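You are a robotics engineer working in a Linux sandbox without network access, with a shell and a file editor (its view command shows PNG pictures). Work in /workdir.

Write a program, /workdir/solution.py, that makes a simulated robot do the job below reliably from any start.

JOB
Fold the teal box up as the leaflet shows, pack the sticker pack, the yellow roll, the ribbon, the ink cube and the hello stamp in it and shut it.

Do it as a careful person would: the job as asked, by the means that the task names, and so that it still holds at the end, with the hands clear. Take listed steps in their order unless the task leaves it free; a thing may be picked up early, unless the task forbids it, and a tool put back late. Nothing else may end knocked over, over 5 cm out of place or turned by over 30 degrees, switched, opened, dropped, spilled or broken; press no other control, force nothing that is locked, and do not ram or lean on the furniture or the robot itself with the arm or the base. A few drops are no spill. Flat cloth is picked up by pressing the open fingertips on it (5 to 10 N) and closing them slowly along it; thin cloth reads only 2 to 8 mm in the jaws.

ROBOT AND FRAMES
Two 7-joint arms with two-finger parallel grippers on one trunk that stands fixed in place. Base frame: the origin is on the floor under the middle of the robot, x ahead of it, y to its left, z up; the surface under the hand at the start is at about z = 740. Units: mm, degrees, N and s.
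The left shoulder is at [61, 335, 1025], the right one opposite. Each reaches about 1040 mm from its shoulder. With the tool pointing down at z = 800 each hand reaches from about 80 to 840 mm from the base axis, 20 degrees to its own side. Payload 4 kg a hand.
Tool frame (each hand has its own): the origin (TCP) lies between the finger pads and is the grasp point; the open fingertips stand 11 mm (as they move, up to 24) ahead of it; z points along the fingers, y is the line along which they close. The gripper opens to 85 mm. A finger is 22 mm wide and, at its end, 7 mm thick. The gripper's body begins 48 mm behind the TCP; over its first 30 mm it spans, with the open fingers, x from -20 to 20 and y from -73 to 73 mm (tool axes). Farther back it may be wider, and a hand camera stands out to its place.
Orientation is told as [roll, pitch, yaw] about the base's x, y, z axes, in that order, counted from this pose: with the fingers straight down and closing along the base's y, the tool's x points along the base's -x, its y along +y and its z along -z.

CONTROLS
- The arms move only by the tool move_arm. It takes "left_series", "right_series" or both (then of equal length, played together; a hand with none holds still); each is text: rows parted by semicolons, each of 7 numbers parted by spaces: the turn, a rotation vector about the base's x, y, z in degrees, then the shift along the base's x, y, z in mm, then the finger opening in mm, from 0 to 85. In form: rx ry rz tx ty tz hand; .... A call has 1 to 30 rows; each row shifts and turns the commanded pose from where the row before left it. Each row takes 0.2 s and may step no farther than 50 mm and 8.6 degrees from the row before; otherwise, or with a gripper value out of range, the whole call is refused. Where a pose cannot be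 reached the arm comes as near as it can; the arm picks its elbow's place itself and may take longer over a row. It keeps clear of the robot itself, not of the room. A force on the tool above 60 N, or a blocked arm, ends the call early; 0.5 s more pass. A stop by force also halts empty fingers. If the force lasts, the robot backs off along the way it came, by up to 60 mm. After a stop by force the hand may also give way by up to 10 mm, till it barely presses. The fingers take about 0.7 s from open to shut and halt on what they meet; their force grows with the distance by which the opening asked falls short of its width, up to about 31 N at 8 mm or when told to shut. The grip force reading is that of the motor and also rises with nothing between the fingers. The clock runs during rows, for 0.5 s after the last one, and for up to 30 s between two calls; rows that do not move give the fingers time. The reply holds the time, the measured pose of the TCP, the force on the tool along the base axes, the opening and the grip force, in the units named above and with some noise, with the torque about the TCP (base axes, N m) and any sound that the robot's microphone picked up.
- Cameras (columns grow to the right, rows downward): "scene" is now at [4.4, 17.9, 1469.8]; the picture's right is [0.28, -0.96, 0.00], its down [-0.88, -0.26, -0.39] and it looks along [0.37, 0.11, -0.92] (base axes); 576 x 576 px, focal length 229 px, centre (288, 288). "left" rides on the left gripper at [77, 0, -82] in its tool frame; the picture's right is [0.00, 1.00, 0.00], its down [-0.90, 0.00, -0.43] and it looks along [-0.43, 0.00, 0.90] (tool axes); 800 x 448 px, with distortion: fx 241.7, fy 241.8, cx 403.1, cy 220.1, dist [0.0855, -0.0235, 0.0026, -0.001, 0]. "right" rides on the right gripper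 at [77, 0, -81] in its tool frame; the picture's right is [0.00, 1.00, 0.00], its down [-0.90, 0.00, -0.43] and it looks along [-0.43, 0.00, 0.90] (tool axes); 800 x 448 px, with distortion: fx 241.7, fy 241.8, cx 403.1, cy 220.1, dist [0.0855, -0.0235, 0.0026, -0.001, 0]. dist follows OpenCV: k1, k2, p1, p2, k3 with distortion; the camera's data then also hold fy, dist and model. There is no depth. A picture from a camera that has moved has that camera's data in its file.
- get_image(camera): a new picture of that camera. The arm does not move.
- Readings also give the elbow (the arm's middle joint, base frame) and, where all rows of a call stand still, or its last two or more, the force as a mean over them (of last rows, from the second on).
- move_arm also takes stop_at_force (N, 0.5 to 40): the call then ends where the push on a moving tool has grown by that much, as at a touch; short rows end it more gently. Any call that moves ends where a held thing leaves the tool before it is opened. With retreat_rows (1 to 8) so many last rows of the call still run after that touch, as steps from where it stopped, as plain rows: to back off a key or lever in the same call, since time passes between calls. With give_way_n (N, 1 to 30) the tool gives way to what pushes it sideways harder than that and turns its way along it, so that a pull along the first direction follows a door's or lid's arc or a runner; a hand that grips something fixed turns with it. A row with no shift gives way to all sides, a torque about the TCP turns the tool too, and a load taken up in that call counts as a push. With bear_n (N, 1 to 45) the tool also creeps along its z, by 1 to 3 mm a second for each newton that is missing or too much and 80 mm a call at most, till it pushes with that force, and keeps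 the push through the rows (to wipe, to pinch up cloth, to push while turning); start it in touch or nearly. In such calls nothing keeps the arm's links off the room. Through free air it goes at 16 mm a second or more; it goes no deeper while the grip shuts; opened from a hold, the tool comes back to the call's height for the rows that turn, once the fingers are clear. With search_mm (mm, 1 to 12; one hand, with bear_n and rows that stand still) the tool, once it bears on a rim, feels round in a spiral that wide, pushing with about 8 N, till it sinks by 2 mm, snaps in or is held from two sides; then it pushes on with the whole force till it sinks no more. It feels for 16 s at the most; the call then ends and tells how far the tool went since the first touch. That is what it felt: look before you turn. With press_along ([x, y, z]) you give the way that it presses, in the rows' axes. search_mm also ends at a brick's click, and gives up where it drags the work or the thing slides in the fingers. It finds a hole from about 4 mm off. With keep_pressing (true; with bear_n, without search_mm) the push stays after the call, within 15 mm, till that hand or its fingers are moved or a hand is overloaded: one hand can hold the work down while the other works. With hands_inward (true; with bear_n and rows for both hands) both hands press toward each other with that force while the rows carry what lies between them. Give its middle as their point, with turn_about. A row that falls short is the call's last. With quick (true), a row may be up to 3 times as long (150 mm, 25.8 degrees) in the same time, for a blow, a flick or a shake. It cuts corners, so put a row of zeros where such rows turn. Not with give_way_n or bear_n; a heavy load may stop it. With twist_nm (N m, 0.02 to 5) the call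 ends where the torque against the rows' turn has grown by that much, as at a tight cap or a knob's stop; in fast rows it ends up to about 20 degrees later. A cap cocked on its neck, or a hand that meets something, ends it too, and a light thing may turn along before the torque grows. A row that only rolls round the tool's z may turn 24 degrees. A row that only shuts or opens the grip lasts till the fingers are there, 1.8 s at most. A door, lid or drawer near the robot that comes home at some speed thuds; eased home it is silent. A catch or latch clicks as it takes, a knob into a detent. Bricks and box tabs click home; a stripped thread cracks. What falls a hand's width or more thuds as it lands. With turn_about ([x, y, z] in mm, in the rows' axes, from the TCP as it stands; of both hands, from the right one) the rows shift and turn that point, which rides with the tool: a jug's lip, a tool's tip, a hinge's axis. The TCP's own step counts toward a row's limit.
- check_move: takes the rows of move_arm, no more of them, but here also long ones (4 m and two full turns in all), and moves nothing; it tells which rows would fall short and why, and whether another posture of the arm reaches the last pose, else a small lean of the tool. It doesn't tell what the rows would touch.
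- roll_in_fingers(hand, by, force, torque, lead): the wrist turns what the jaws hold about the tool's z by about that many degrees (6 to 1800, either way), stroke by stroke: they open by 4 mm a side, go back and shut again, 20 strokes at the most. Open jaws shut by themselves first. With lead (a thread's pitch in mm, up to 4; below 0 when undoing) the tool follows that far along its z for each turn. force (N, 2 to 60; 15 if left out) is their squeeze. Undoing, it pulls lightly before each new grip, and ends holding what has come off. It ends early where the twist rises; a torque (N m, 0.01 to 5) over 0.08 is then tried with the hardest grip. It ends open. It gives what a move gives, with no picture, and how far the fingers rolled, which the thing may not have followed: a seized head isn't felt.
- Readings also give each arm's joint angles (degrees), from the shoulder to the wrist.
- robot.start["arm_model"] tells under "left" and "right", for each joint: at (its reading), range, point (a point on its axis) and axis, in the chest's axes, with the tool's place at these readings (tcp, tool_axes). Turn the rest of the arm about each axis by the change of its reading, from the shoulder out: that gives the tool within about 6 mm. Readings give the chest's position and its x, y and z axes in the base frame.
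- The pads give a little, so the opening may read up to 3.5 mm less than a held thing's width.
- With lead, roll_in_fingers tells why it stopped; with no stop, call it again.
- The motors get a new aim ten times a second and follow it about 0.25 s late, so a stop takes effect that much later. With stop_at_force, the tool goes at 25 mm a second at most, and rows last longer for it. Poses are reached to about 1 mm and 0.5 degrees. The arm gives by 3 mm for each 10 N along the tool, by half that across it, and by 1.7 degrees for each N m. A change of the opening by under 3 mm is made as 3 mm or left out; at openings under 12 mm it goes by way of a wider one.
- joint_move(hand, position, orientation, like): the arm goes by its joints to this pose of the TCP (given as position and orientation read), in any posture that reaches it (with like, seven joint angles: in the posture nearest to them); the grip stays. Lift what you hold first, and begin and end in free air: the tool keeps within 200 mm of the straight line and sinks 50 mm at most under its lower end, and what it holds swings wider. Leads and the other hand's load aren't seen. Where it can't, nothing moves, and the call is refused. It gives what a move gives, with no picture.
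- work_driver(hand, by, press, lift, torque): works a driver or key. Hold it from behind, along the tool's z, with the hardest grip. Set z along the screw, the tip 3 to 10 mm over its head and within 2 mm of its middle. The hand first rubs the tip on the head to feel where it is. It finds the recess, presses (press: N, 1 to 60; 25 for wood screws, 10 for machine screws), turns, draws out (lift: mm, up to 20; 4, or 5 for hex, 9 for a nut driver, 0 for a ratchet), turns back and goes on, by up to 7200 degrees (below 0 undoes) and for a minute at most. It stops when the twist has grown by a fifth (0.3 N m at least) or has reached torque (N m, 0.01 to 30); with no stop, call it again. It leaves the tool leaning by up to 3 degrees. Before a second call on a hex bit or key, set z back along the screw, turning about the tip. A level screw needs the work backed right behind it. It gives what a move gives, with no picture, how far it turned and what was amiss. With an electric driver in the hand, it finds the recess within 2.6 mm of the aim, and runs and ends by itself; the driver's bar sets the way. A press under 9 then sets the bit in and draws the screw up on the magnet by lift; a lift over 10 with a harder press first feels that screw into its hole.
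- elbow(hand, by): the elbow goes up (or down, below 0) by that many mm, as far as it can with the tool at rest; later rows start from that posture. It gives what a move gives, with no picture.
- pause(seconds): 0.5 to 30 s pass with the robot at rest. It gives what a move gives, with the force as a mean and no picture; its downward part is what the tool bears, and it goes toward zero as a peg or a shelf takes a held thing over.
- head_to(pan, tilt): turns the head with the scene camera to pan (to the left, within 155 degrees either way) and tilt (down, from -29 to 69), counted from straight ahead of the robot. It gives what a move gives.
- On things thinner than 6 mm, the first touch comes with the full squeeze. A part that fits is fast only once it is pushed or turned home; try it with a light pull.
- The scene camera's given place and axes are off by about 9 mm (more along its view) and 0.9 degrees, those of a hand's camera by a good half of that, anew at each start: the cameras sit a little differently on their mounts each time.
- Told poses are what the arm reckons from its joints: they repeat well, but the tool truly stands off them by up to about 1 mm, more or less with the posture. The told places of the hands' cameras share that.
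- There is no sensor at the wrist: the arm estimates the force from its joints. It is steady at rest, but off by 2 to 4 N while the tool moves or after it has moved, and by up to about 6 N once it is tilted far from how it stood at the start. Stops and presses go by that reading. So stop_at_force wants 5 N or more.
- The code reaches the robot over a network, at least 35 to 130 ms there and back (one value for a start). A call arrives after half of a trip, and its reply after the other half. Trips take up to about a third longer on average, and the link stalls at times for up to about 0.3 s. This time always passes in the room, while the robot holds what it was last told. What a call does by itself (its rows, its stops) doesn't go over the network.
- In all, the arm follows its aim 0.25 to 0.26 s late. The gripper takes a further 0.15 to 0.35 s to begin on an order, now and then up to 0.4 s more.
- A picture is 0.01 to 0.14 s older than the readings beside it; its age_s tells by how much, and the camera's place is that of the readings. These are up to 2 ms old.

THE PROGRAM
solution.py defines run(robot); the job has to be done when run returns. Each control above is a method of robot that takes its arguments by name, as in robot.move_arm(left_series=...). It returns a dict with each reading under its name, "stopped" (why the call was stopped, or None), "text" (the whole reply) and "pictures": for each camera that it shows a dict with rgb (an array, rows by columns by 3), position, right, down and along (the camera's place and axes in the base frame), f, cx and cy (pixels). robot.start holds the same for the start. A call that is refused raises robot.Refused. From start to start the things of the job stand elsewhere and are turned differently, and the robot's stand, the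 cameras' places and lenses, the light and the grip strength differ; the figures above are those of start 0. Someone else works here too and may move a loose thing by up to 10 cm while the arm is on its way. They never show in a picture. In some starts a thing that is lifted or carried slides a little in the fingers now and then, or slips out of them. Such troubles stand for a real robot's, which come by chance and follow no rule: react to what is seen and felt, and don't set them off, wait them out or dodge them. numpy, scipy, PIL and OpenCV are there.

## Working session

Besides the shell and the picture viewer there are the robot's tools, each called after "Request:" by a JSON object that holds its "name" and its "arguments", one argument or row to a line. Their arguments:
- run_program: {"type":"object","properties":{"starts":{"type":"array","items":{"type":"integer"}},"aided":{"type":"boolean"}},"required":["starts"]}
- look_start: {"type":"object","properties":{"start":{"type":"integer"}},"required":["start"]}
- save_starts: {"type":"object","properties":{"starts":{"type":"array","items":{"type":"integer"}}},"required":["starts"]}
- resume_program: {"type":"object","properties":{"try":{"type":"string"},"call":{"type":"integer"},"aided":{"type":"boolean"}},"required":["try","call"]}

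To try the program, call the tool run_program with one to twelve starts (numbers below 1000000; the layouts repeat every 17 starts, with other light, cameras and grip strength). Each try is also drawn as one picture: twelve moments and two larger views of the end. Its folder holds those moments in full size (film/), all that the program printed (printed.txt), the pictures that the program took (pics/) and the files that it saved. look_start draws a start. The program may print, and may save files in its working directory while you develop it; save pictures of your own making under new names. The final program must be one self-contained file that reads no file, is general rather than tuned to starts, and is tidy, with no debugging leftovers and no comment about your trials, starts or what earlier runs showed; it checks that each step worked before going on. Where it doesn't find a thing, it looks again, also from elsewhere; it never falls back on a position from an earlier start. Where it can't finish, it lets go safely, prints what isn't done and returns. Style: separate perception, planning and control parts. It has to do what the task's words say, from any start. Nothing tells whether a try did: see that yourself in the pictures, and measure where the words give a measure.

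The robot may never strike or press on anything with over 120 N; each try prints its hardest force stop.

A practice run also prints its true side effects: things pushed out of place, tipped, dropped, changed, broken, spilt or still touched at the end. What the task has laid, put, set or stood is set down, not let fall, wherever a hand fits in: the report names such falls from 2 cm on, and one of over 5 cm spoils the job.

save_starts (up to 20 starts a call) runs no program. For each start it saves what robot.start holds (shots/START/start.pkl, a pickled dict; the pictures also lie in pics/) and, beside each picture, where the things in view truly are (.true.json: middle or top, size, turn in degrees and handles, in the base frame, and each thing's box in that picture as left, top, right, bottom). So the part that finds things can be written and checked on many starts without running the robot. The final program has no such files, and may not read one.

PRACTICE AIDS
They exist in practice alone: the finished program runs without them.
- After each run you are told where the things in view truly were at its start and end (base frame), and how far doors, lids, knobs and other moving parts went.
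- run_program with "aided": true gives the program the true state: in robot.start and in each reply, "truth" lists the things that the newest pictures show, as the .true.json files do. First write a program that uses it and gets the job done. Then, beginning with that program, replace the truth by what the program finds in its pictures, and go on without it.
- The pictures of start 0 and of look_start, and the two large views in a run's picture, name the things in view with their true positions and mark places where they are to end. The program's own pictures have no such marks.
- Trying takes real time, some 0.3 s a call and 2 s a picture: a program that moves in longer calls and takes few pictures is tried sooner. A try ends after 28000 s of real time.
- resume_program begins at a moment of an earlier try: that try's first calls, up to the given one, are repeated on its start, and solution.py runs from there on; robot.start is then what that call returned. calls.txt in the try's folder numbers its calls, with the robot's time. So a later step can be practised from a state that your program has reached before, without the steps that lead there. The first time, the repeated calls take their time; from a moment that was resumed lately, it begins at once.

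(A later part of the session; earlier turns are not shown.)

```bash
cd /workdir; cat src/p2_planning.py
```

```text
# ======================================================================================
# Planning
# ======================================================================================
# A pose holds the TCP, the attitude (yaw, lean toward +u, lean toward +v) and the opening, in
# the box frame.  A part that is None stays as it is.

Pose = namedtuple('Pose', 'position attitude width', defaults=(None, None, None))
STILL = Pose()
POINTING_DOWN = np.diag([-1.0, 1.0, -1.0])
SHOULDERS = {LEFT: vec(61, 335, 1025), RIGHT: vec(61, -335, 1025)}
SIGNS = {LEFT: 1, RIGHT: -1}
WRIST_BEHIND_TCP = 310


def tool_axes(attitude):
    yaw, lean_u, lean_v = attitude
    return rotation((-lean_v, lean_u, 0)) @ about_z(yaw) @ POINTING_DOWN


def attitude_of(axes, about_yaw):
    """The attitude of these tool axes, with the yaw within half a turn of `about_yaw`."""
    up = -axes[:, 2]
    leans = math.degrees(math.acos(np.clip(up[2], -1, 1))) * up[:2] / max(np.linalg.norm(up[:2]), 1e-9)
    roll = tool_axes((0, *leans)).T @ axes
    return vec(about_yaw + wrap(-math.degrees(math.atan2(roll[1, 0], roll[0, 0])) - about_yaw), *leans)


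def turned(attitude, angle):
    return vec(attitude[0] + angle, *(about_z(angle)[:2, :2] @ attitude[1:]))


def arm_to(hand, position, attitude):
    """The distance and the bearing from the shoulder to the wrist for a pose in the base frame."""
    arm = position - WRIST_BEHIND_TCP * tool_axes(attitude)[:, 2] - SHOULDERS[hand]
    return np.linalg.norm(arm), math.degrees(math.atan2(arm[1], arm[0]))


def within_reach(hand, box, pose):
    attitude = turned(vec(*pose.attitude), box.yaw)
    distance, bearing = arm_to(hand, box.to_base(pose.position), attitude)
    return 258 < distance < 712 and 30 < SIGNS[hand] * (attitude[0] - bearing) < 310


def tip_ahead(width):
    """How far the fingertips stand ahead of the TCP; they swing on 57.5 mm links."""
    return math.sqrt(57.5 ** 2 - (width / 2 - 5.5) ** 2) - 33


def finger_points(width):
    tip = tip_ahead(width)
    pads = [(x, s * (width / 2 + 7), tip - up) for x in (-11, 11) for s in (-1, 1) for up in range(0, 38, 2)]
    backs = [(x, s * (width / 2 + 13.5), tip - up) for x in (-7.5, 7.5) for s in (-1, 1) for up in range(6, 38, 2)]
    return np.array(pads + backs)


def tips_at(point, attitude, width=0):
    """The middle of the fingertips over a point and their lowest corner at its height."""
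    axes = tool_axes(attitude)
    position = vec(*point) - axes[:, 2] * tip_ahead(width)
    position[2] = point[2] - (finger_points(width) @ axes[2]).min()
    return Pose(position, attitude, width)


def pad_at(point, attitude, facing, width):
    """The lower edge of the pad that faces a direction at a point."""
    axes = tool_axes(attitude)
    edge = vec(0, -np.sign(axes[:, 1] @ facing) * width / 2, tip_ahead(width))
    return Pose(vec(*point) - axes @ edge, attitude, width)


def above(pose, z):
    return pose._replace(position=vec(*pose.position[:2], z))


def nudged(pose, *shift):
    return pose._replace(position=pose.position + vec(*shift))


# ---- folding -------------------------------------------------------------------------

class FlatFold:
    """A panel that lies flat and is raised by its free edge with one pad of an open hand.

    The pad butts against the edge and prises it up by friction until the crease gives.  Then it
    sweeps the panel well past its place, since the card springs back.  All along the hand leans
    `away` from the hand that holds the card down, toed in so that the pad's low corner leads.
    """

    def __init__(self, name, hand, hinge, out, length, yaw, away, leans, sweep, least, slide=0):
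        self.name, self.hand, self.length, self.yaw, self.leans = name, hand, length, yaw, leans
        self.hinge, self.out, self.away = vec(*hinge, 0), vec(*out, 0), vec(*away, 0)
        self.sweep, self.least, self.slide = sweep, least, slide

    def at(self, distance, z, lean=12, progress=0):
        aside = np.interp(progress, (0, 1), self.leans)
        yaw = self.yaw - 3 * (1 - progress) * np.cross(self.away, self.out)[2]
        point = self.hinge + distance * self.out + progress * self.slide * self.away + vec(0, 0, z + 11 * sind(aside))
        return pad_at(point, (yaw, *(lean * self.out + aside * self.away)[:2]), -self.out, 60)

    def ready(self):
        return self.at(self.length + 7, 12, 6)

    def pushing(self, depth):
        return self.at(self.length - depth, -2, 6)

    def prising(self, depth):
        """Up to 40 degrees with the push kept on, then back out."""
        lead = 1.5 - 2.5 * self.out[0]

        def pose(angle, depth, lead):
            radius = self.length - depth
            return self.at(radius * cosd(angle) - lead * sind(angle),
                           0.6 + radius * sind(angle) + lead * cosd(angle), 6)

        up = [pose(angle, depth, lead) for angle in range(0, 41, 4)]
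        down = [pose(30, depth - 4, lead - 2), pose(22, depth - 5, lead / 2 - 2),
                pose(16, depth - 6, lead / 2 - 3), pose(16, -4, 0)]
        return up + [STILL] * 2, down

    def lifting(self):
        rise = [self.at(self.length * cosd(a) - 8, max(2.8, self.length * sind(a) - 7))
                for a in (15, 20, 25, 32, 40, 50, 60)]
        return [self.at(self.length + 5, 2.5), self.at(self.length - 8, 2.5)] + rise

    def on_arc(self, angle):
        radius = self.length - 8
        return self.at(radius * cosd(angle) + 2 * sind(angle), 1.5 + radius * sind(angle) - 2 * cosd(angle),
                       progress=np.clip((angle - 60) / 50, 0, 1))

    def sweeping(self, top):
        return [self.on_arc(angle) for angle in (*range(70, top, 8), top)]

    def leaving(self, top):
        rest = 0.5 * top
        out = self.at(self.length * cosd(rest - 25) + 6, self.length - 6, progress=1)
        watch = nudged(above(out, 125), *(-self.out * 90 * abs(self.out[0])))
        return [self.on_arc(angle) for angle in range(top - 12, int(rest) + 10, -12)] + [out, above(out, 100), watch]

    def choices(self):
        """Where it may come to rest; a side's ears are bent outward on the way."""
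        ears = [name for name, panel in PANELS.items() if panel.parent == self.name]
        return [{self.name: angle, **dict.fromkeys(ears, bend)} for angle in range(0, 113, 4)
                for bend in ((-14, -25, -36) if ears and angle > 60 else (0,))]


class EarFold:
    """An ear of a standing side, swept round into the tray with the shut fingers."""

    def __init__(self, side, end, hand, attitude, sweep, least):
        self.name, self.hand, self.attitude, self.sweep, self.least = f'{side} {end} ear', hand, attitude, sweep, least
        self.side, self.su, self.sv = f'{side} side', (1 if side == 'far' else -1), (1 if end == 'front' else -1)
        self.hinge = vec(88.5 * self.su, PANELS[self.name].point[1], 0)
        self.radius = 40 if end == 'front' else 35

    def at(self, angle, gap=0):
        along = vec(-self.su * sind(angle), self.sv * cosd(angle), 0)
        normal = vec(-self.su * cosd(angle), -self.sv * sind(angle), 0)
        pose = tips_at(self.hinge + self.radius * along + vec(0, 0, 22), self.attitude)
        points = pose.position + finger_points(0) @ tool_axes(self.attitude).T
        return nudged(pose, *(-normal * (((points[points[:, 2] < 45] - self.hinge) @ normal).max() + CARD / 2 + gap)))

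    def ready(self):
        return self.at(-34, 7)

    def sweeping(self, top):
        return [self.at(angle) for angle in (*range(-20, top, 15), top)]

    def leaving(self, top):
        out = self.at(72, 4)
        return [self.at(angle) for angle in range(top - 15, 75, -15)] + [out, above(out, 100)]

    def choices(self, box):
        """Where it may come to rest; its side may sag under the sweep."""
        return [{self.name: angle, self.side: box.angle(self.side) - sag}
                for angle in range(-44, 121, 4) for sag in ((0, 5, 10) if angle > 60 else (0,))]


PARKING = {LEFT: vec(380, 560, TABLE_TOP + 260), RIGHT: vec(380, -560, TABLE_TOP + 260)}
Hold = namedtuple('Hold', 'hand pose')
HOLD_FRONT = Hold(LEFT, tips_at((0, 45, 4), (0, 0, 33)))
HOLD_BACK = Hold(RIGHT, tips_at((0, -45, 4), (-180, 0, -33)))
HOLD_BACK_WALL = Hold(RIGHT, tips_at((0, -106, 4), (-180, 0, -33)))
HOLD_LID = Hold(LEFT, tips_at((-4, -168, 4), (180, -8, 30)))

SIDES = {
    'far': (FlatFold('far side', RIGHT, (86, 0), (1, 0), 45, -270, (0, -1), (8, 16), 172, 76, 30), HOLD_FRONT),
    'near': (FlatFold('near side', LEFT, (-86, 2), (-1, 0), 45, 90, (0, 1), (8, 18), 172, 76, 30), HOLD_BACK),
}
EARS = (
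    (EarFold('far', 'back', RIGHT, (-270, 0, -15), 168, 85), HOLD_FRONT),
    (EarFold('near', 'back', RIGHT, (-270, 15, -15), 168, 85), HOLD_FRONT),
    (EarFold('far', 'front', LEFT, (0, 0, 20), 155, 78), HOLD_BACK),
    (EarFold('near', 'front', LEFT, (0, 0, 15), 155, 78), HOLD_BACK),
)
LID_FOLDS = (
    FlatFold('near wing', RIGHT, (-81, -214), (-1, 0), 38, -270, (0, -1), (12, 18), 172, 92),
    FlatFold('far wing', RIGHT, (81, -214), (1, 0), 38, -270, (0, -1), (12, 18), 172, 92),
    FlatFold('flap', RIGHT, (38, -277), (0, -1), 39, -180, (1, 0), (0, 12), 102, 45),
)

FRONT_EDGE = FlatFold('inner', LEFT, (0, 126.5), (0, 1), 48.5, 0, (1, 0), (0, 0), None, None)
FRONT_LOCKED = {'front': 89.5, 'rim': 81.5, 'inner': 97.5}
RIM_PRESSER = tips_at((44, 76.5, 48), (-180, 24, -5))


def outer_pad(v, z, lean, width, u=0):
    """The left hand astride the front wall, placed by the pad that is outside the tray."""
    return pad_at((u, v, z), (0, 0, lean), (0, -1, 0), width)


def curling_path():
    """Pushes the free edge of the front wall up and over, so that its creases give."""
    up = ((181, 2.5), (168, 2.5), (165, 12), (159, 24), (148, 39), (135, 51))
    over = ((118, 56), (102, 57), (86, 55), (72, 51), (62, 46), (58, 41))
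    back = ((69, 56), (86, 62), (102, 65), (119, 64), (140, 60), (146, 62))
    return [[outer_pad(v, z, 12, 60) for v, z in part] for part in (up, over, back)]


def rolling_path():
    """Stands the front wall up and tucks the inner wall down, till both lie between the pads."""
    start = ((170, 33, 40, 40),)
    over = ((128, 23, 40, 40), (112, 25, 40, 40), (97, 30, 40, 40), (81, 32, 40, 40), (81, 33, 20, 37), (82, 33, 0, 35))
    down = ((83, 26, 0, 30), (83, 20, 0, 24), (83, 14, 0, 20), (83, 8, 0, 16), (83, 8, 0, 9))
    return [[outer_pad(*pose, u=-42) for pose in part] for part in (start, over, down)]


def rocking_path(*leans):
    """Leans the hand that pinches the doubled wall, which shears the inner wall up or down."""
    return [outer_pad(83, 13, lean, 9, u=-42)._replace(width=0) for lean in leans]


def front_choices():
    cracked = itertools.product((0, 8), (0, 8, 16), (0, 8, 16))
    curled = itertools.product(range(22, 58, 7), (8, 25, 42, 55), (10, 30, 50, 72))
    return [dict(zip(FRONT_LOCKED, angles)) for angles in (*cracked, *curled)] + [FRONT_LOCKED]


def tray_lifter(angle, push):
    """The shut fingertips against the front wall, with the tray tipped up by an angle."""
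    normal, up = vec(0, cosd(angle), sind(angle)), vec(0, -sind(angle), cosd(angle))
    point, attitude = vec(0, -81, CARD / 2) + (163.5 - push) * normal + 22 * up, (90, 0, 35 - angle / 9)
    axes = tool_axes(attitude)
    position = point - axes[:, 2] * tip_ahead(0)
    return Pose(position - normal * ((position + finger_points(0) @ axes.T - point) @ normal).min(), attitude, 0)


def on_rim(angle, down=0):
    """The shut fingertips on top of the front wall, with the tray tipped up by an angle."""
    lean = 25 - angle / 4
    v, z = vec(-81, CARD / 2) + 160 * vec(cosd(angle), sind(angle)) + 46.5 * vec(-sind(angle), cosd(angle))
    return tips_at((0, v - 11 * cosd(lean) * (1 - angle / 60), z - down), (260, 0, lean))


def lid_point(back, lid, distance, out):
    """A point on the lid's middle line, `out` above its middle plane."""
    along, normal = vec(0, -cosd(back + lid), sind(back + lid)), vec(0, -sind(back + lid), -cosd(back + lid))
    return vec(0, -81 - 45 * cosd(back), CARD / 2 + 45 * sind(back)) + distance * along + out * normal


def lid_pusher(back, lid, distance, lean, gap=0):
    """The wide open hand with the back of its front fingertip on the lid."""
    attitude, tip = (-180, 0, -lean), tip_ahead(85)
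    axes, normal = tool_axes(attitude), vec(0, -sind(back + lid), -cosd(back + lid))
    finger = np.array([(0, -42.5, tip), (0, -49.5, tip), (0, -56, tip - 6)]) @ axes.T
    position = lid_point(back, lid, distance, CARD / 2 + gap) - finger[1]
    return Pose(position - normal * ((finger - finger[1]) @ normal).min(), attitude, 85)


def braced_pusher(lid, gap=0):
    """The front fingertip on the lid while the rear pad keeps the back wall upright."""
    pose = lid_pusher(90, lid, 85, 98 - lid, gap)
    rear = pose.position + tool_axes(pose.attitude) @ vec(0, 42.5, tip_ahead(85))
    return lid_pusher(90, lid, 85 + (-82.8 - rear[1]) / sind(lid), 98 - lid, gap)


def lid_path(back, lid):
    """From beside the open lid to half shut."""
    start = lid_pusher(back - 2, lid - 2, 140, 38, gap=14) if lid < 20 else lid_pusher(back - 2, lid - 2, 100, 40, gap=20)
    rising = [lid_pusher(b, lid, np.interp(b, (74, 85, 90), (142, 130, 115)) if lid < 20 else 100, 39)
              for b in (*range(int(back), 88, 6), 90)]
    closing = [lid_pusher(90, a, max(88, 115 - 1.2 * a), 40) for a in range(int(lid) + 5, 50, 5)]
    return start, rising + closing + [braced_pusher(52)]


def flap_pusher(lid, flap):
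    """The shut fingertips against the flap's outside, but no lower than the top of the box."""
    slope = lid + flap
    point = lid_point(90, lid, 151, 0) + vec(0, 29 * sind(slope) - CARD / 2 * cosd(slope), 29 * cosd(slope) + CARD / 2 * sind(slope))
    return tips_at((0, point[1] + 11.5, max(52, point[2])), (260, 0, 2))


def lid_choices():
    ajar = [{'back': back, 'lid': lid, 'flap': 62} for back in range(38, 91, 7) for lid in range(0, 85, 7)]
    return ajar + [{'back': 88, 'lid': lid, 'flap': 86} for lid in range(76, 98, 3)]


# ---- where to work -------------------------------------------------------------------

def foot_near(table, y0, y1):
    """The least x of a leaflet's foot between two values of y."""
    points = [point for foot in table.leaflets for point in np.linspace(*foot, 30) if y0 <= point[1] <= y1]
    return min([point[0] for point in points], default=np.inf)


def first_side(box, table):
    """The side with more room at its edge, from the leaflet behind or the table's edge in front."""
    far, near = box.to_base([(131, 0, 0), (-131, 0, 0)])
    far_room = foot_near(table, far[1] - 130, far[1] + 60) - far[0] - 42
    return 'far' if far_room > min(20, near[0] - table.near - 22) else 'near'


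def work_place(box, table, things, front_room):
    """A place within both arms' reach that leaves `front_room` (u, v pairs) free of the things."""
    x = min(max(425, table.near + 152), foot_near(table, -570, -90) - 180)
    y = -240 - 0.4 * max(0, 425 - x)
    for thing in things:
        for point in thing.outline():
            y = min([y] + [point[1] - v for u, v in front_room if abs(point[0] - x) < u + 8])
    return box.moved(x, max(y, table.right + 341), 0)


ROOM_TO_FOLD = ((20, 208), (90, 188), (150, 150))
ROOM_TO_TIP = ((20, 125), (95, 100))


def sliding_path(box, goal, grip, obstacles):
    """Places through which the box is slid by its point `grip` with the least rubbing on things."""
    outline = box.from_base(np.vstack(panel_corners(box)))
    outline = np.vstack([np.linspace(a, b, 8) for a, b in zip(outline, np.roll(outline, -1, 0))])

    def clearance_along(path):
        gaps = []
        for a, b in zip([box] + path, path):
            for share in np.linspace(0.1, 1, 10):
                yaw = a.yaw + share * (b.yaw - a.yaw)
                held = (1 - share) * a.to_base(grip) + share * b.to_base(grip)
                points = (outline - grip) @ about_z(yaw).T + held
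                gaps.append(np.linalg.norm(points[:, None, :2] - obstacles[:, :2], axis=2).min(initial=15))
        return sum(gaps) / len(gaps) + min(gaps)

    backed_off = [[box.moved(*box.to_base((0, -back, 0))[:2], box.yaw), goal] for back in (25, 50)]
    return max([[goal]] + backed_off, key=lambda path: clearance_along(path) - 0.5 * len(path))


# ---- packing -------------------------------------------------------------------------

Slot = namedtuple('Slot', 'u v yaw')
SLOTS = {
    'sticker pack': Slot(-30.5, 25, 0),
    'yellow roll': Slot(43.5, 33, 135),
    'ribbon': Slot(47, -33.5, 0),
    'ink cube': Slot(-51, -38.5, 0),
    'hello stamp': Slot(-4, -40, 0),
}
FLOOR = (-73, 73), (-70, 66)
Transfer = namedtuple('Transfer', 'hand grasp place')


def in_slot(name, slot, box):
    return Thing(name, *box.to_base((slot.u, slot.v, CARD)), box.yaw + slot.yaw)


def is_packed(thing, box):
    """Whether the thing lies on the floor of the tray, clear of where the wings and the flap go."""
    points = box.from_base(thing.corners())
    return all(low <= points[:, k].min() and points[:, k].max() <= high for k, (low, high) in enumerate(FLOOR))


def free_slots(name, box, others):
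    """The thing's own slot if it is free, then the other free places on the floor, nearest first."""
    own = SLOTS[name]
    grid = [Slot(u, v, yaw) for u in range(-54, 55, 6) for v in range(-54, 55, 6) for yaw in (0, 90)]
    taken = np.vstack([np.zeros((0, 3)), *map(thing_points, others)])
    for slot in [own] + sorted(grid, key=lambda s: math.hypot(s.u - own.u, s.v - own.v)):
        thing = in_slot(name, slot, box)
        gaps = np.linalg.norm(thing_points(thing)[:, None, :2] - taken[:, :2], axis=2)
        if is_packed(thing, box) and gaps.min(initial=np.inf) > 2.5 + 2.5 * (slot is not own):
            yield slot


def thing_points(thing):
    """Points on a thing's top, close along its outline."""
    outline, middle = thing.outline(), vec(thing.x, thing.y)
    outline = np.vstack([np.linspace(a, b, math.ceil(math.dist(a, b) / 3), endpoint=False)
                         for a, b in zip(outline, np.roll(outline, -1, 0))])
    points = np.vstack([outline] + [middle + share * (outline[::3] - middle) for share in (0.75, 0.5, 0.2)])
    return np.c_[points, np.full(len(points), thing.z + thing.kind.height)]


def leaflet_points(table):
    points = [vec(*point, TABLE_TOP) + vec(LEAFLET_SLOPE * height + behind, 0, height)
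              for foot in table.leaflets for point in np.linspace(*foot, 36)
              for height in np.linspace(10, LEAFLET_HEIGHT, 9) for behind in (-6, 40 * (height > 250))]
    return np.array(points).reshape(-1, 3)


def box_points(box):
    points = np.vstack([placed(box.frames(), EDGE_PANEL, EDGE_PLACE + vec(0, 0, face)) for face in (0, CARD)])
    return points[points[:, 2] > TABLE_TOP + 25]


def gripper_points(width):
    """The outline of the hand, level by level, in its tool frame."""
    def block(x0, x1, y0, y1, up):
        corners = np.array([(x0, y0), (x1, y0), (x1, y1), (x0, y1)])
        sides = [np.linspace(a, b, 2 + int(np.abs(b - a).max() / (4 if up < 10 else 12)))
                 for a, b in zip(corners, np.roll(corners, -1, 0))]
        return [(x, y, tip_ahead(width) - up) for x, y in np.vstack(sides)]

    half, knuckle, points = width / 2, 63 + 15 * width / 85, []
    for s in (1, -1):
        points += block(-11, 11, s * half, s * (half + 7), 0) + block(-8, 8, s * half, s * (half + 13.5), 6)
        points += block(-14, 14, s * half, s * (half + 21), 42) + block(-19, 19, s * half, s * knuckle, 52)
    points += block(-42, 42, -30, 30, 90) + block(-57, 105, -22, 22, 95) + block(-47, 90, -55, 55, 155)
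    return np.array(points)


def clearance(pose, obstacles, most=30):
    """The least level distance from the hand, coming down to a pose, to anything that high."""
    points = pose.position + gripper_points(pose.width) @ tool_axes(pose.attitude).T
    near = obstacles[np.linalg.norm(obstacles[:, :2] - pose.position[:2], axis=1) < 170]
    gaps = np.linalg.norm(points[:, None, :2] - near[:, :2], axis=2)
    return gaps[points[:, None, 2] < near[:, 2] + 3].min(initial=most)


def overflight(start, end, obstacles):
    """Poses along the line from start to end, raised where the hand would not clear the obstacles."""
    count = 1 + int(max(math.dist(start.position, end.position) / 40, math.dist(start.attitude, end.attitude) / 20))
    poses = [Pose(p, a, end.width) for p, a in zip(np.linspace(start.position, end.position, count + 1),
                                                   np.linspace(start.attitude, end.attitude, count + 1))]
    hand, needs = gripper_points(60)[::3], []
    for pose in poses:
        points = pose.position + hand @ tool_axes(pose.attitude).T
        over = np.linalg.norm(points[:, None, :2] - obstacles[:, :2], axis=2) < 22
        needs.append(pose.position[2] + (obstacles[:, 2] + 22 - points[:, None, 2])[over].max(initial=-500))
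    ridge = np.minimum(np.maximum.accumulate(needs), np.maximum.accumulate(needs[::-1])[::-1])
    path = [above(pose, max(pose.position[2], z)) for pose, z in zip(poses, ridge)]
    return path if any(ridge > [pose.position[2] for pose in poses]) else []


def grip_pose(thing, box, yaw, lean, play):
    """The hand round a thing's upper part, leaning about its closing line, with `play` at each pad."""
    point = box.from_base((thing.x, thing.y, thing.z + max(8, thing.kind.height - 12) - 11 * sind(abs(lean))))
    return tips_at(point, turned(vec(0, lean, 0), yaw), thing.kind.width)._replace(width=thing.kind.width + 2 * play)


def plan_transfer(thing, slot, box, obstacles):
    """The hand and the poses with which a thing is best taken and set in its slot, or None."""
    obstacles = box.from_base(obstacles)
    target, kind = in_slot(thing.name, slot, box), thing.kind
    period = 15 if kind.round else 90 if kind.length == kind.width else 180
    options = []
    for hand, lean, end in itertools.product(HANDS, (0, 10, -10, 20, -20), slot.yaw + np.arange(-360, 361, 180)):
        place = grip_pose(target, box, end, lean, 3.5)
        room = clearance(place, obstacles, 4.5) if within_reach(hand, box, above(place, 90)) else 0
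        if room < 2.5:
            continue
        for yaw, play in itertools.product(wrap(thing.yaw - box.yaw, period) + np.arange(-360, 361, period), (11, 5)):
            cost = abs(yaw - end) / 90 + abs(lean) / 4 + 6 * (hand == RIGHT) - play / 2 - 3 * room
            options.append((cost, Transfer(hand, grip_pose(thing, box, yaw, lean, play), place)))
    best, found = np.inf, None
    for cost, transfer in sorted(options, key=lambda option: option[0]):
        if cost - 18 > best:
            break
        if all(within_reach(transfer.hand, box, pose) for pose in (transfer.grasp, above(transfer.grasp, 130))):
            room = clearance(transfer.grasp, obstacles, 18)
            if room > 2.5 and cost - room < best:
                best, found = cost - room, transfer
    return found


def way_out(pose, box, table):
    """The pose drawn back toward the robot till the hand can turn freely of the leaflets."""
    point = box.to_base(pose.position)
    point[0] = min(point[0], foot_near(table, point[1] - 260, point[1] + 130) - 115)
    return pose._replace(position=box.from_base(point))


def carrying_path(transfer, box, table):
    """Low over the table, then just over the wall."""
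    grasp, place = transfer.grasp._replace(width=None), transfer.place._replace(width=None)
    high = nudged(place, 0, 0, 52)
    path = [nudged(grasp, 0, 0, 36)]
    path.append(way_out(path[0], box, table))
    shares = np.linspace(0, 1, 30)[:, None]
    line = path[1].position * (1 - shares) + above(high, path[1].position[2]).position * shares
    clear = np.flatnonzero(line[:, 1] > 170)
    if len(clear):
        share = shares[clear[-1]]
        path.append(Pose(line[clear[-1]], grasp.attitude * (1 - share) + place.attitude * share))
    if min(pose.position[1] for pose in path) < 150:
        path = [above(pose, high.position[2]) for pose in path]
    return path + [above(path[-1], high.position[2]), high]
```

```bash
cd /workdir; sed -n 1,350p src/p3_control.py
```

```text
# ======================================================================================
# Control
# ======================================================================================

class Arms:
    """Moves the two hands through poses that are given in the frame of `box`."""

    def __init__(self, robot):
        self.robot, self.reading = robot, robot.start
        self.box = Box(0, 0, 0)
        self.aims, self.clicks = {}, 0
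        for hand in HANDS:
            position = vec(*self.reading[hand + '_position'])
            bearing = arm_to(hand, position, (0, 0, 0))[1]
            yaw = bearing + SIGNS[hand] * (170 - self.reading[hand + '_joint angles'][6])
            self.aims[hand] = Pose(position, vec(yaw, 0, 0), min(85.0, self.width(hand)))
            self.take_measured(hand)

    def width(self, hand):
        return self.reading[hand + '_width']

    def force(self, hand):
        return vec(*self.reading[hand + '_ft_force']) @ about_z(self.box.yaw)

    def aim(self, hand):
        aim = self.aims[hand]
        return Pose(self.box.from_base(aim.position), turned(aim.attitude, -self.box.yaw))

    def take_measured(self, hand):
        axes = Rotation.from_euler('xyz', self.reading[hand + '_orientation'], degrees=True).as_matrix()
        self.aims[hand] = self.aims[hand]._replace(
            position=vec(*self.reading[hand + '_position']),
            attitude=attitude_of(axes @ POINTING_DOWN, self.aims[hand].attitude[0]))

    def _rows(self, hand, poses, step):
        rows, last = [], self.aims[hand]
        for pose in poses:
            position = last.position if pose.position is None else self.box.to_base(pose.position)
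            attitude = last.attitude if pose.attitude is None else turned(vec(*pose.attitude), self.box.yaw)
            width = last.width if pose.width is None else float(np.clip(pose.width, 0, 85))
            count = math.ceil(max(1, np.linalg.norm(position - last.position) / step,
                                  np.linalg.norm(attitude - last.attitude) / 7.5))
            rows += [Pose(p, a, width) for p, a in zip(np.linspace(last.position, position, count + 1)[1:],
                                                       np.linspace(last.attitude, attitude, count + 1)[1:])]
            last = rows[-1]
        return rows

    def _series(self, hand, rows):
        texts = []
        for row in rows:
            last, self.aims[hand] = self.aims[hand], row
            turn = Rotation.from_matrix(tool_axes(row.attitude) @ tool_axes(last.attitude).T).as_rotvec(degrees=True)
            texts.append(' '.join(f'{value:.3f}' for value in (*turn, *(row.position - last.position), row.width)))
        return ';'.join(texts)

    def move(self, paths, step=45, carrying=False, **options):
        """Plays the hands' paths together.  Returns whether a touch ended it, if one was asked for."""
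        rows = {hand: self._rows(hand, paths.get(hand, ()), step) for hand in HANDS}
        count = max(map(len, rows.values()))
        for hand in HANDS:
            rows[hand] += (rows[hand][-1:] or [self.aims[hand]]) * (count - len(rows[hand]))
        done = 0
        while done < count:
            before = dict(self.aims)
            series = {hand + '_series': self._series(hand, rows[hand][done:done + 30]) for hand in HANDS}
            try:
                self.reading = self.robot.move_arm(**series, **options)
            except self.robot.Refused as refusal:
                self.aims = before
                raise Setback(f'a move was refused: {refusal}')
            self.clicks += self.reading['text'].partition('heard:')[2].partition('\n')[0].count('click')
            stop = self.reading['stopped'] or ''
            short = 'out of reach' in self.reading['text']
            if not stop and not short:
                done += 30
                continue
            row = re.search(r'row (\d+)', stop or self.reading['text'])
            done += int(row.group(1)) if row else 1
            misses = []
            for hand in HANDS:
                self.aims[hand] = aim = rows[hand][min(done, count) - 1]
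                if stop or f'{hand} hand out of reach' in self.reading['text']:
                    self.take_measured(hand)
                misses.append(math.dist(aim.position, self.aims[hand].position))
            if 'held thing left' in stop:
                if carrying:
                    raise Setback('it slipped out of the fingers')
                done -= 1
            elif short:
                if max(misses) > 25:
                    raise Setback('a pose was out of reach')
            elif 'stop_at_force' in options:
                return True
            else:
                raise Setback(stop)
        return False

    def go(self, hand, *poses, **options):
        return self.move({hand: poses}, **options)

    def shift(self, hand, *shift, wait=0, **options):
        return self.go(hand, nudged(self.aim(hand), *shift), *[STILL] * wait, **options)

    def fly(self, paths, **options):
        """Moves through free air and makes up for it where a hand has strayed from its aim."""
        self.move(paths, **options)
        again = {hand: [self.aim(hand), STILL] for hand in paths
                 if math.dist(self.aims[hand].position, self.reading[hand + '_position']) > 3}
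        for hand in again:
            self.take_measured(hand)
        self.move(again, **options)

    def settle(self, hand, *poses, **options):
        """Ends in free air and takes up the small lag of the arm there."""
        self.go(hand, *poses, STILL, STILL, **options)
        self.aims[hand] = self.aims[hand]._replace(position=vec(*self.reading[hand + '_position']))

    def press(self, hand, force):
        """From just above the card, presses straight down on it, as far as the arm may be bent."""
        free, depth = self.force(hand), 13
        self.shift(hand, 0, 0, -depth, wait=2, step=4)
        for _ in range(4):
            felt = self.force(hand) - free
            aside = np.where(np.abs(felt[:2]) > 4, felt[:2], 0)
            deeper = min(np.clip((force - felt[2]) / 2, -3, 9), 30 - depth)
            if deeper < 1.5 and not aside.any():
                break
            depth += deeper
            self.shift(hand, *np.clip(aside / 2, -5, 5), -deeper, wait=2, step=4)
        if (self.force(hand) - free)[2] < force / 3:
            raise Setback('the card is not held down')


class Job:
    """The steps of the job.  Each is looked at afterwards and tried again if it did not work."""

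    TRIES = 4

    def __init__(self, robot):
        self.robot, self.arms = robot, Arms(robot)
        self.mounts, self.things = {}, {}
        self.table = self.clutter = self.hold = self.load = None

    @property
    def box(self):
        return self.arms.box

    @box.setter
    def box(self, box):
        self.arms.box = box

    # ---- looking ---------------------------------------------------------------------

    def view(self, camera):
        return View(camera, self.robot.get_image(camera=camera)['pictures'][camera], self.mounts.get(camera))

    def scene_views(self):
        """The scene from the head as it is, then turned to other sides."""
        yield self.view('scene')
        for pan, tilt in ((0, 62), (-25, 60), (25, 60), (0, 62)):
            self.robot.head_to(pan=pan, tilt=tilt)
            yield self.view('scene')

    def lookout(self, v, z, yaw):
        """A pose over the box's middle line from which to look down, with a yaw in the base frame."""
        point = self.box.to_base((0, v, z))
        point[0] = max(330, min(point[0], foot_near(self.table, -1000, 1000) - 125))
        return Pose(self.box.from_base(point), (yaw - self.box.yaw, 0, 0), 0)

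    def survey(self):
        """Finds the blank, calibrates the cameras on it and maps the table."""
        for scene in self.scene_views():
            box = search_box(scene, Box(450, -200, 0), range(-180, 180, 12))
            if box is None:
                continue
            self.box = search_box(scene, box, box.yaw + np.arange(-8, 9, 2))
            self.table = find_table(scene, self.box)
            if abs(self.box.yaw) > 60 or self.box.y > 50:
                raise Failure('the blank lies where the arms cannot work on it')
            views = [scene]
            for left_yaw, right_yaw, z in ((250, -90, 140), (180, -180, 100), (90, -265, 160)):
                self.arms.move({LEFT: [self.lookout(150, z, left_yaw), STILL],
                                RIGHT: [self.lookout(-170, z, right_yaw), STILL]})
                views += [self.view(hand) for hand in HANDS]
            box, mounts = calibrate(views, self.box)
            if min(agreement([view], box) for view in views) > 0.3:
                self.box, self.mounts = box, mounts
                self.table = find_table(scene, box)
                self.notice(scene)
                self.clutter = find_clutter(scene, box, self.table, self.things.values())
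                return
            self.stand_aside()
        raise Failure('the blank was not found')

    def measure(self, cameras=HANDS, choices=()):
        views = [self.view(camera) for camera in cameras]
        box = measure_box(views, self.box, choices)
        if agreement(views, box) < 0.3:
            raise Setback('the box is not where it was')
        self.box = box
        return views

    def find_box_again(self, choices):
        """Looks at the box from above and, if it has moved far, seeks it with the head."""
        scenes = self.scene_views()
        while True:
            self.travel({LEFT: self.lookout(150, 200, 180), RIGHT: self.lookout(-170, 200, -180)}, 200)
            try:
                return self.measure(choices=choices)
            except Setback:
                self.stand_aside()
                scene = next(scenes, None)
                if scene is None:
                    raise Failure('the box was lost from sight')
                self.box = seek_box(scene, self.box, choices) or self.box

    # ---- moving about ----------------------------------------------------------------

    def let_go(self):
        if self.hold:
            hand, self.hold = self.hold.hand, None
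            self.arms.go(hand, above(self.arms.aim(hand), 36), step=8)

    def flight(self, start, *poses):
        """The path through these poses that keeps over the box and whatever stands about."""
        obstacles = self.box.from_base(np.vstack([box_points(self.box)[::2], self.clutter]))
        path = []
        for pose in poses:
            pose = pose._replace(attitude=start.attitude if pose.attitude is None else vec(*pose.attitude))
            path += overflight(start, pose, obstacles) + [pose]
            start = pose
        return [pose for pose, following in zip(path, path[1:]) if following.position[2] != pose.position[2]
                or not np.allclose(following.position, pose.position)] + [path[-1], STILL]

    def travel(self, targets, height):
        """Lifts the hands and takes them above their target poses."""
        if self.hold and self.hold.hand in targets:
            self.let_go()
        lifts = {hand: above(self.arms.aim(hand), min(height, 130)) for hand in targets
                 if self.arms.aim(hand).position[2] < min(height, 130) - 1}
        self.arms.move({hand: [pose] for hand, pose in lifts.items()})
        self.arms.fly({hand: self.flight(self.arms.aim(hand), above(pose, height)) for hand, pose in targets.items()})

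    def reach_over(self, hand, pose, height):
        """Takes a hand above a pose, by way of the room in front of the leaflets."""
        start, end = self.arms.aim(hand), above(pose, height)
        if np.abs(np.r_[start.position[:2] - end.position[:2], start.attitude - end.attitude]).max() < 20:
            path = [end, STILL]
        else:
            start = above(start, max(start.position[2], 105))
            detour = [way_out(pose, self.box, self.table) for pose in (start, end)]
            path = [start, *self.flight(start, *detour, end)]
        self.arms.fly({hand: path})

    def stand_aside(self, hands=HANDS):
        """Takes hands up and out of the head's view of the table."""
        for hand in hands:
            pose = Pose(self.box.from_base(PARKING[hand]), vec(SIGNS[hand] * 180 - self.box.yaw, 0, 0))
            if np.linalg.norm(pose.position - self.arms.aim(hand).position) > 10:
                self.reach_over(hand, pose, pose.position[2])

    def achieve(self, what, done, act, choices=()):
        """Acts until the box is seen to be as it should."""
        for attempt in range(self.TRIES):
            if done():
                return
            try:
                act(attempt)
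                self.measure(choices=choices)
            except Setback as setback:
                print(f'{what}: {setback}')
                self.recover(choices)
        if not done():
            raise Failure(f'{what} did not work')

    def recover(self, choices=()):
        for _ in range(self.TRIES):
            try:
                self.release()
                return self.find_box_again(choices)
            except Setback as setback:
                print(f'drawing back: {setback}')
        raise Failure('the hands cannot draw back')

    def release(self):
        """Opens a hand that pinches something and lifts it, then the one that holds the card down."""
        self.put_back()
        arms = self.arms
        for hand in sorted(HANDS, key=lambda hand: arms.aims[hand].width == 0 and arms.width(hand) < 1.5):
            if arms.width(hand) > arms.aims[hand].width + 1.5:
                arms.go(hand, *[Pose(width=arms.width(hand) + 28)] * 4)
            if arms.aim(hand).position[2] < 150:
                arms.go(hand, above(arms.aim(hand), 150), step=15)
        self.hold = None

    def hold_down(self, hold):
        self.arms.go(hold.hand, above(hold.pose, 50))
        self.arms.settle(hold.hand, nudged(hold.pose, 0, 0, 3), step=12)
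        self.hold = hold
        self.arms.press(hold.hand, 36)

    def get_set(self, hand, start, hold, height=105):
        """One hand above `start` and the other holding the card down, on a fresh look at the box."""
        for _ in range(self.TRIES):
            box = self.box
            self.travel({hand: start, **({} if self.hold is hold else {hold.hand: hold.pose})}, height)
            if self.hold is hold:
                return
            self.measure()
            if box.distance_to(self.box) < 10:
                box = self.box
                self.hold_down(hold)
                self.measure([hand])
                if box.distance_to(self.box) < 10:
                    return
                self.let_go()
        raise Setback('the box does not stay in place')

    # ---- folding ---------------------------------------------------------------------

    def crack(self, fold, force):
        """Prises a flat panel up until its crease gives."""
        arms, hand, helper = self.arms, fold.hand, other(fold.hand)
        arms.go(hand, above(fold.ready(), 50))
        arms.settle(hand, fold.ready(), step=15)
        free, depth = arms.force(hand), 14
        arms.go(hand, fold.pushing(-7), fold.pushing(4), step=4)
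        arms.move({hand: [fold.pushing(depth), STILL, STILL], helper: [nudged(arms.aim(helper), *(8 * fold.out))]}, step=3)
        missing = force - (arms.force(hand) - free) @ fold.out
        if missing > 1.5:
            depth += min(7, missing / 1.1)
            arms.go(hand, fold.pushing(depth), STILL, step=3)
        up, down = fold.prising(depth)
        arms.go(hand, *up, step=3)
        arms.move({hand: down, helper: [nudged(arms.aim(helper), *(-8 * fold.out))]}, step=4)

    def fold_flat(self, fold, hold, height=105):
        def act(attempt):
            self.get_set(fold.hand, fold.ready(), hold, height)
            if self.box.angle(fold.name) < 6:
                self.crack(fold, 19 + 3 * attempt)
            else:
                self.arms.settle(fold.hand, above(fold.ready(), 50), fold.ready(), step=15)
            top = fold.sweep + 2 * attempt * (self.box.angle(fold.name) > 30)
            self.arms.go(fold.hand, *fold.lifting(), step=5)
            self.arms.go(fold.hand, *fold.sweeping(top), *[STILL] * (15 if top > 120 else 2))
            self.arms.go(fold.hand, *fold.leaving(top), step=14)
```

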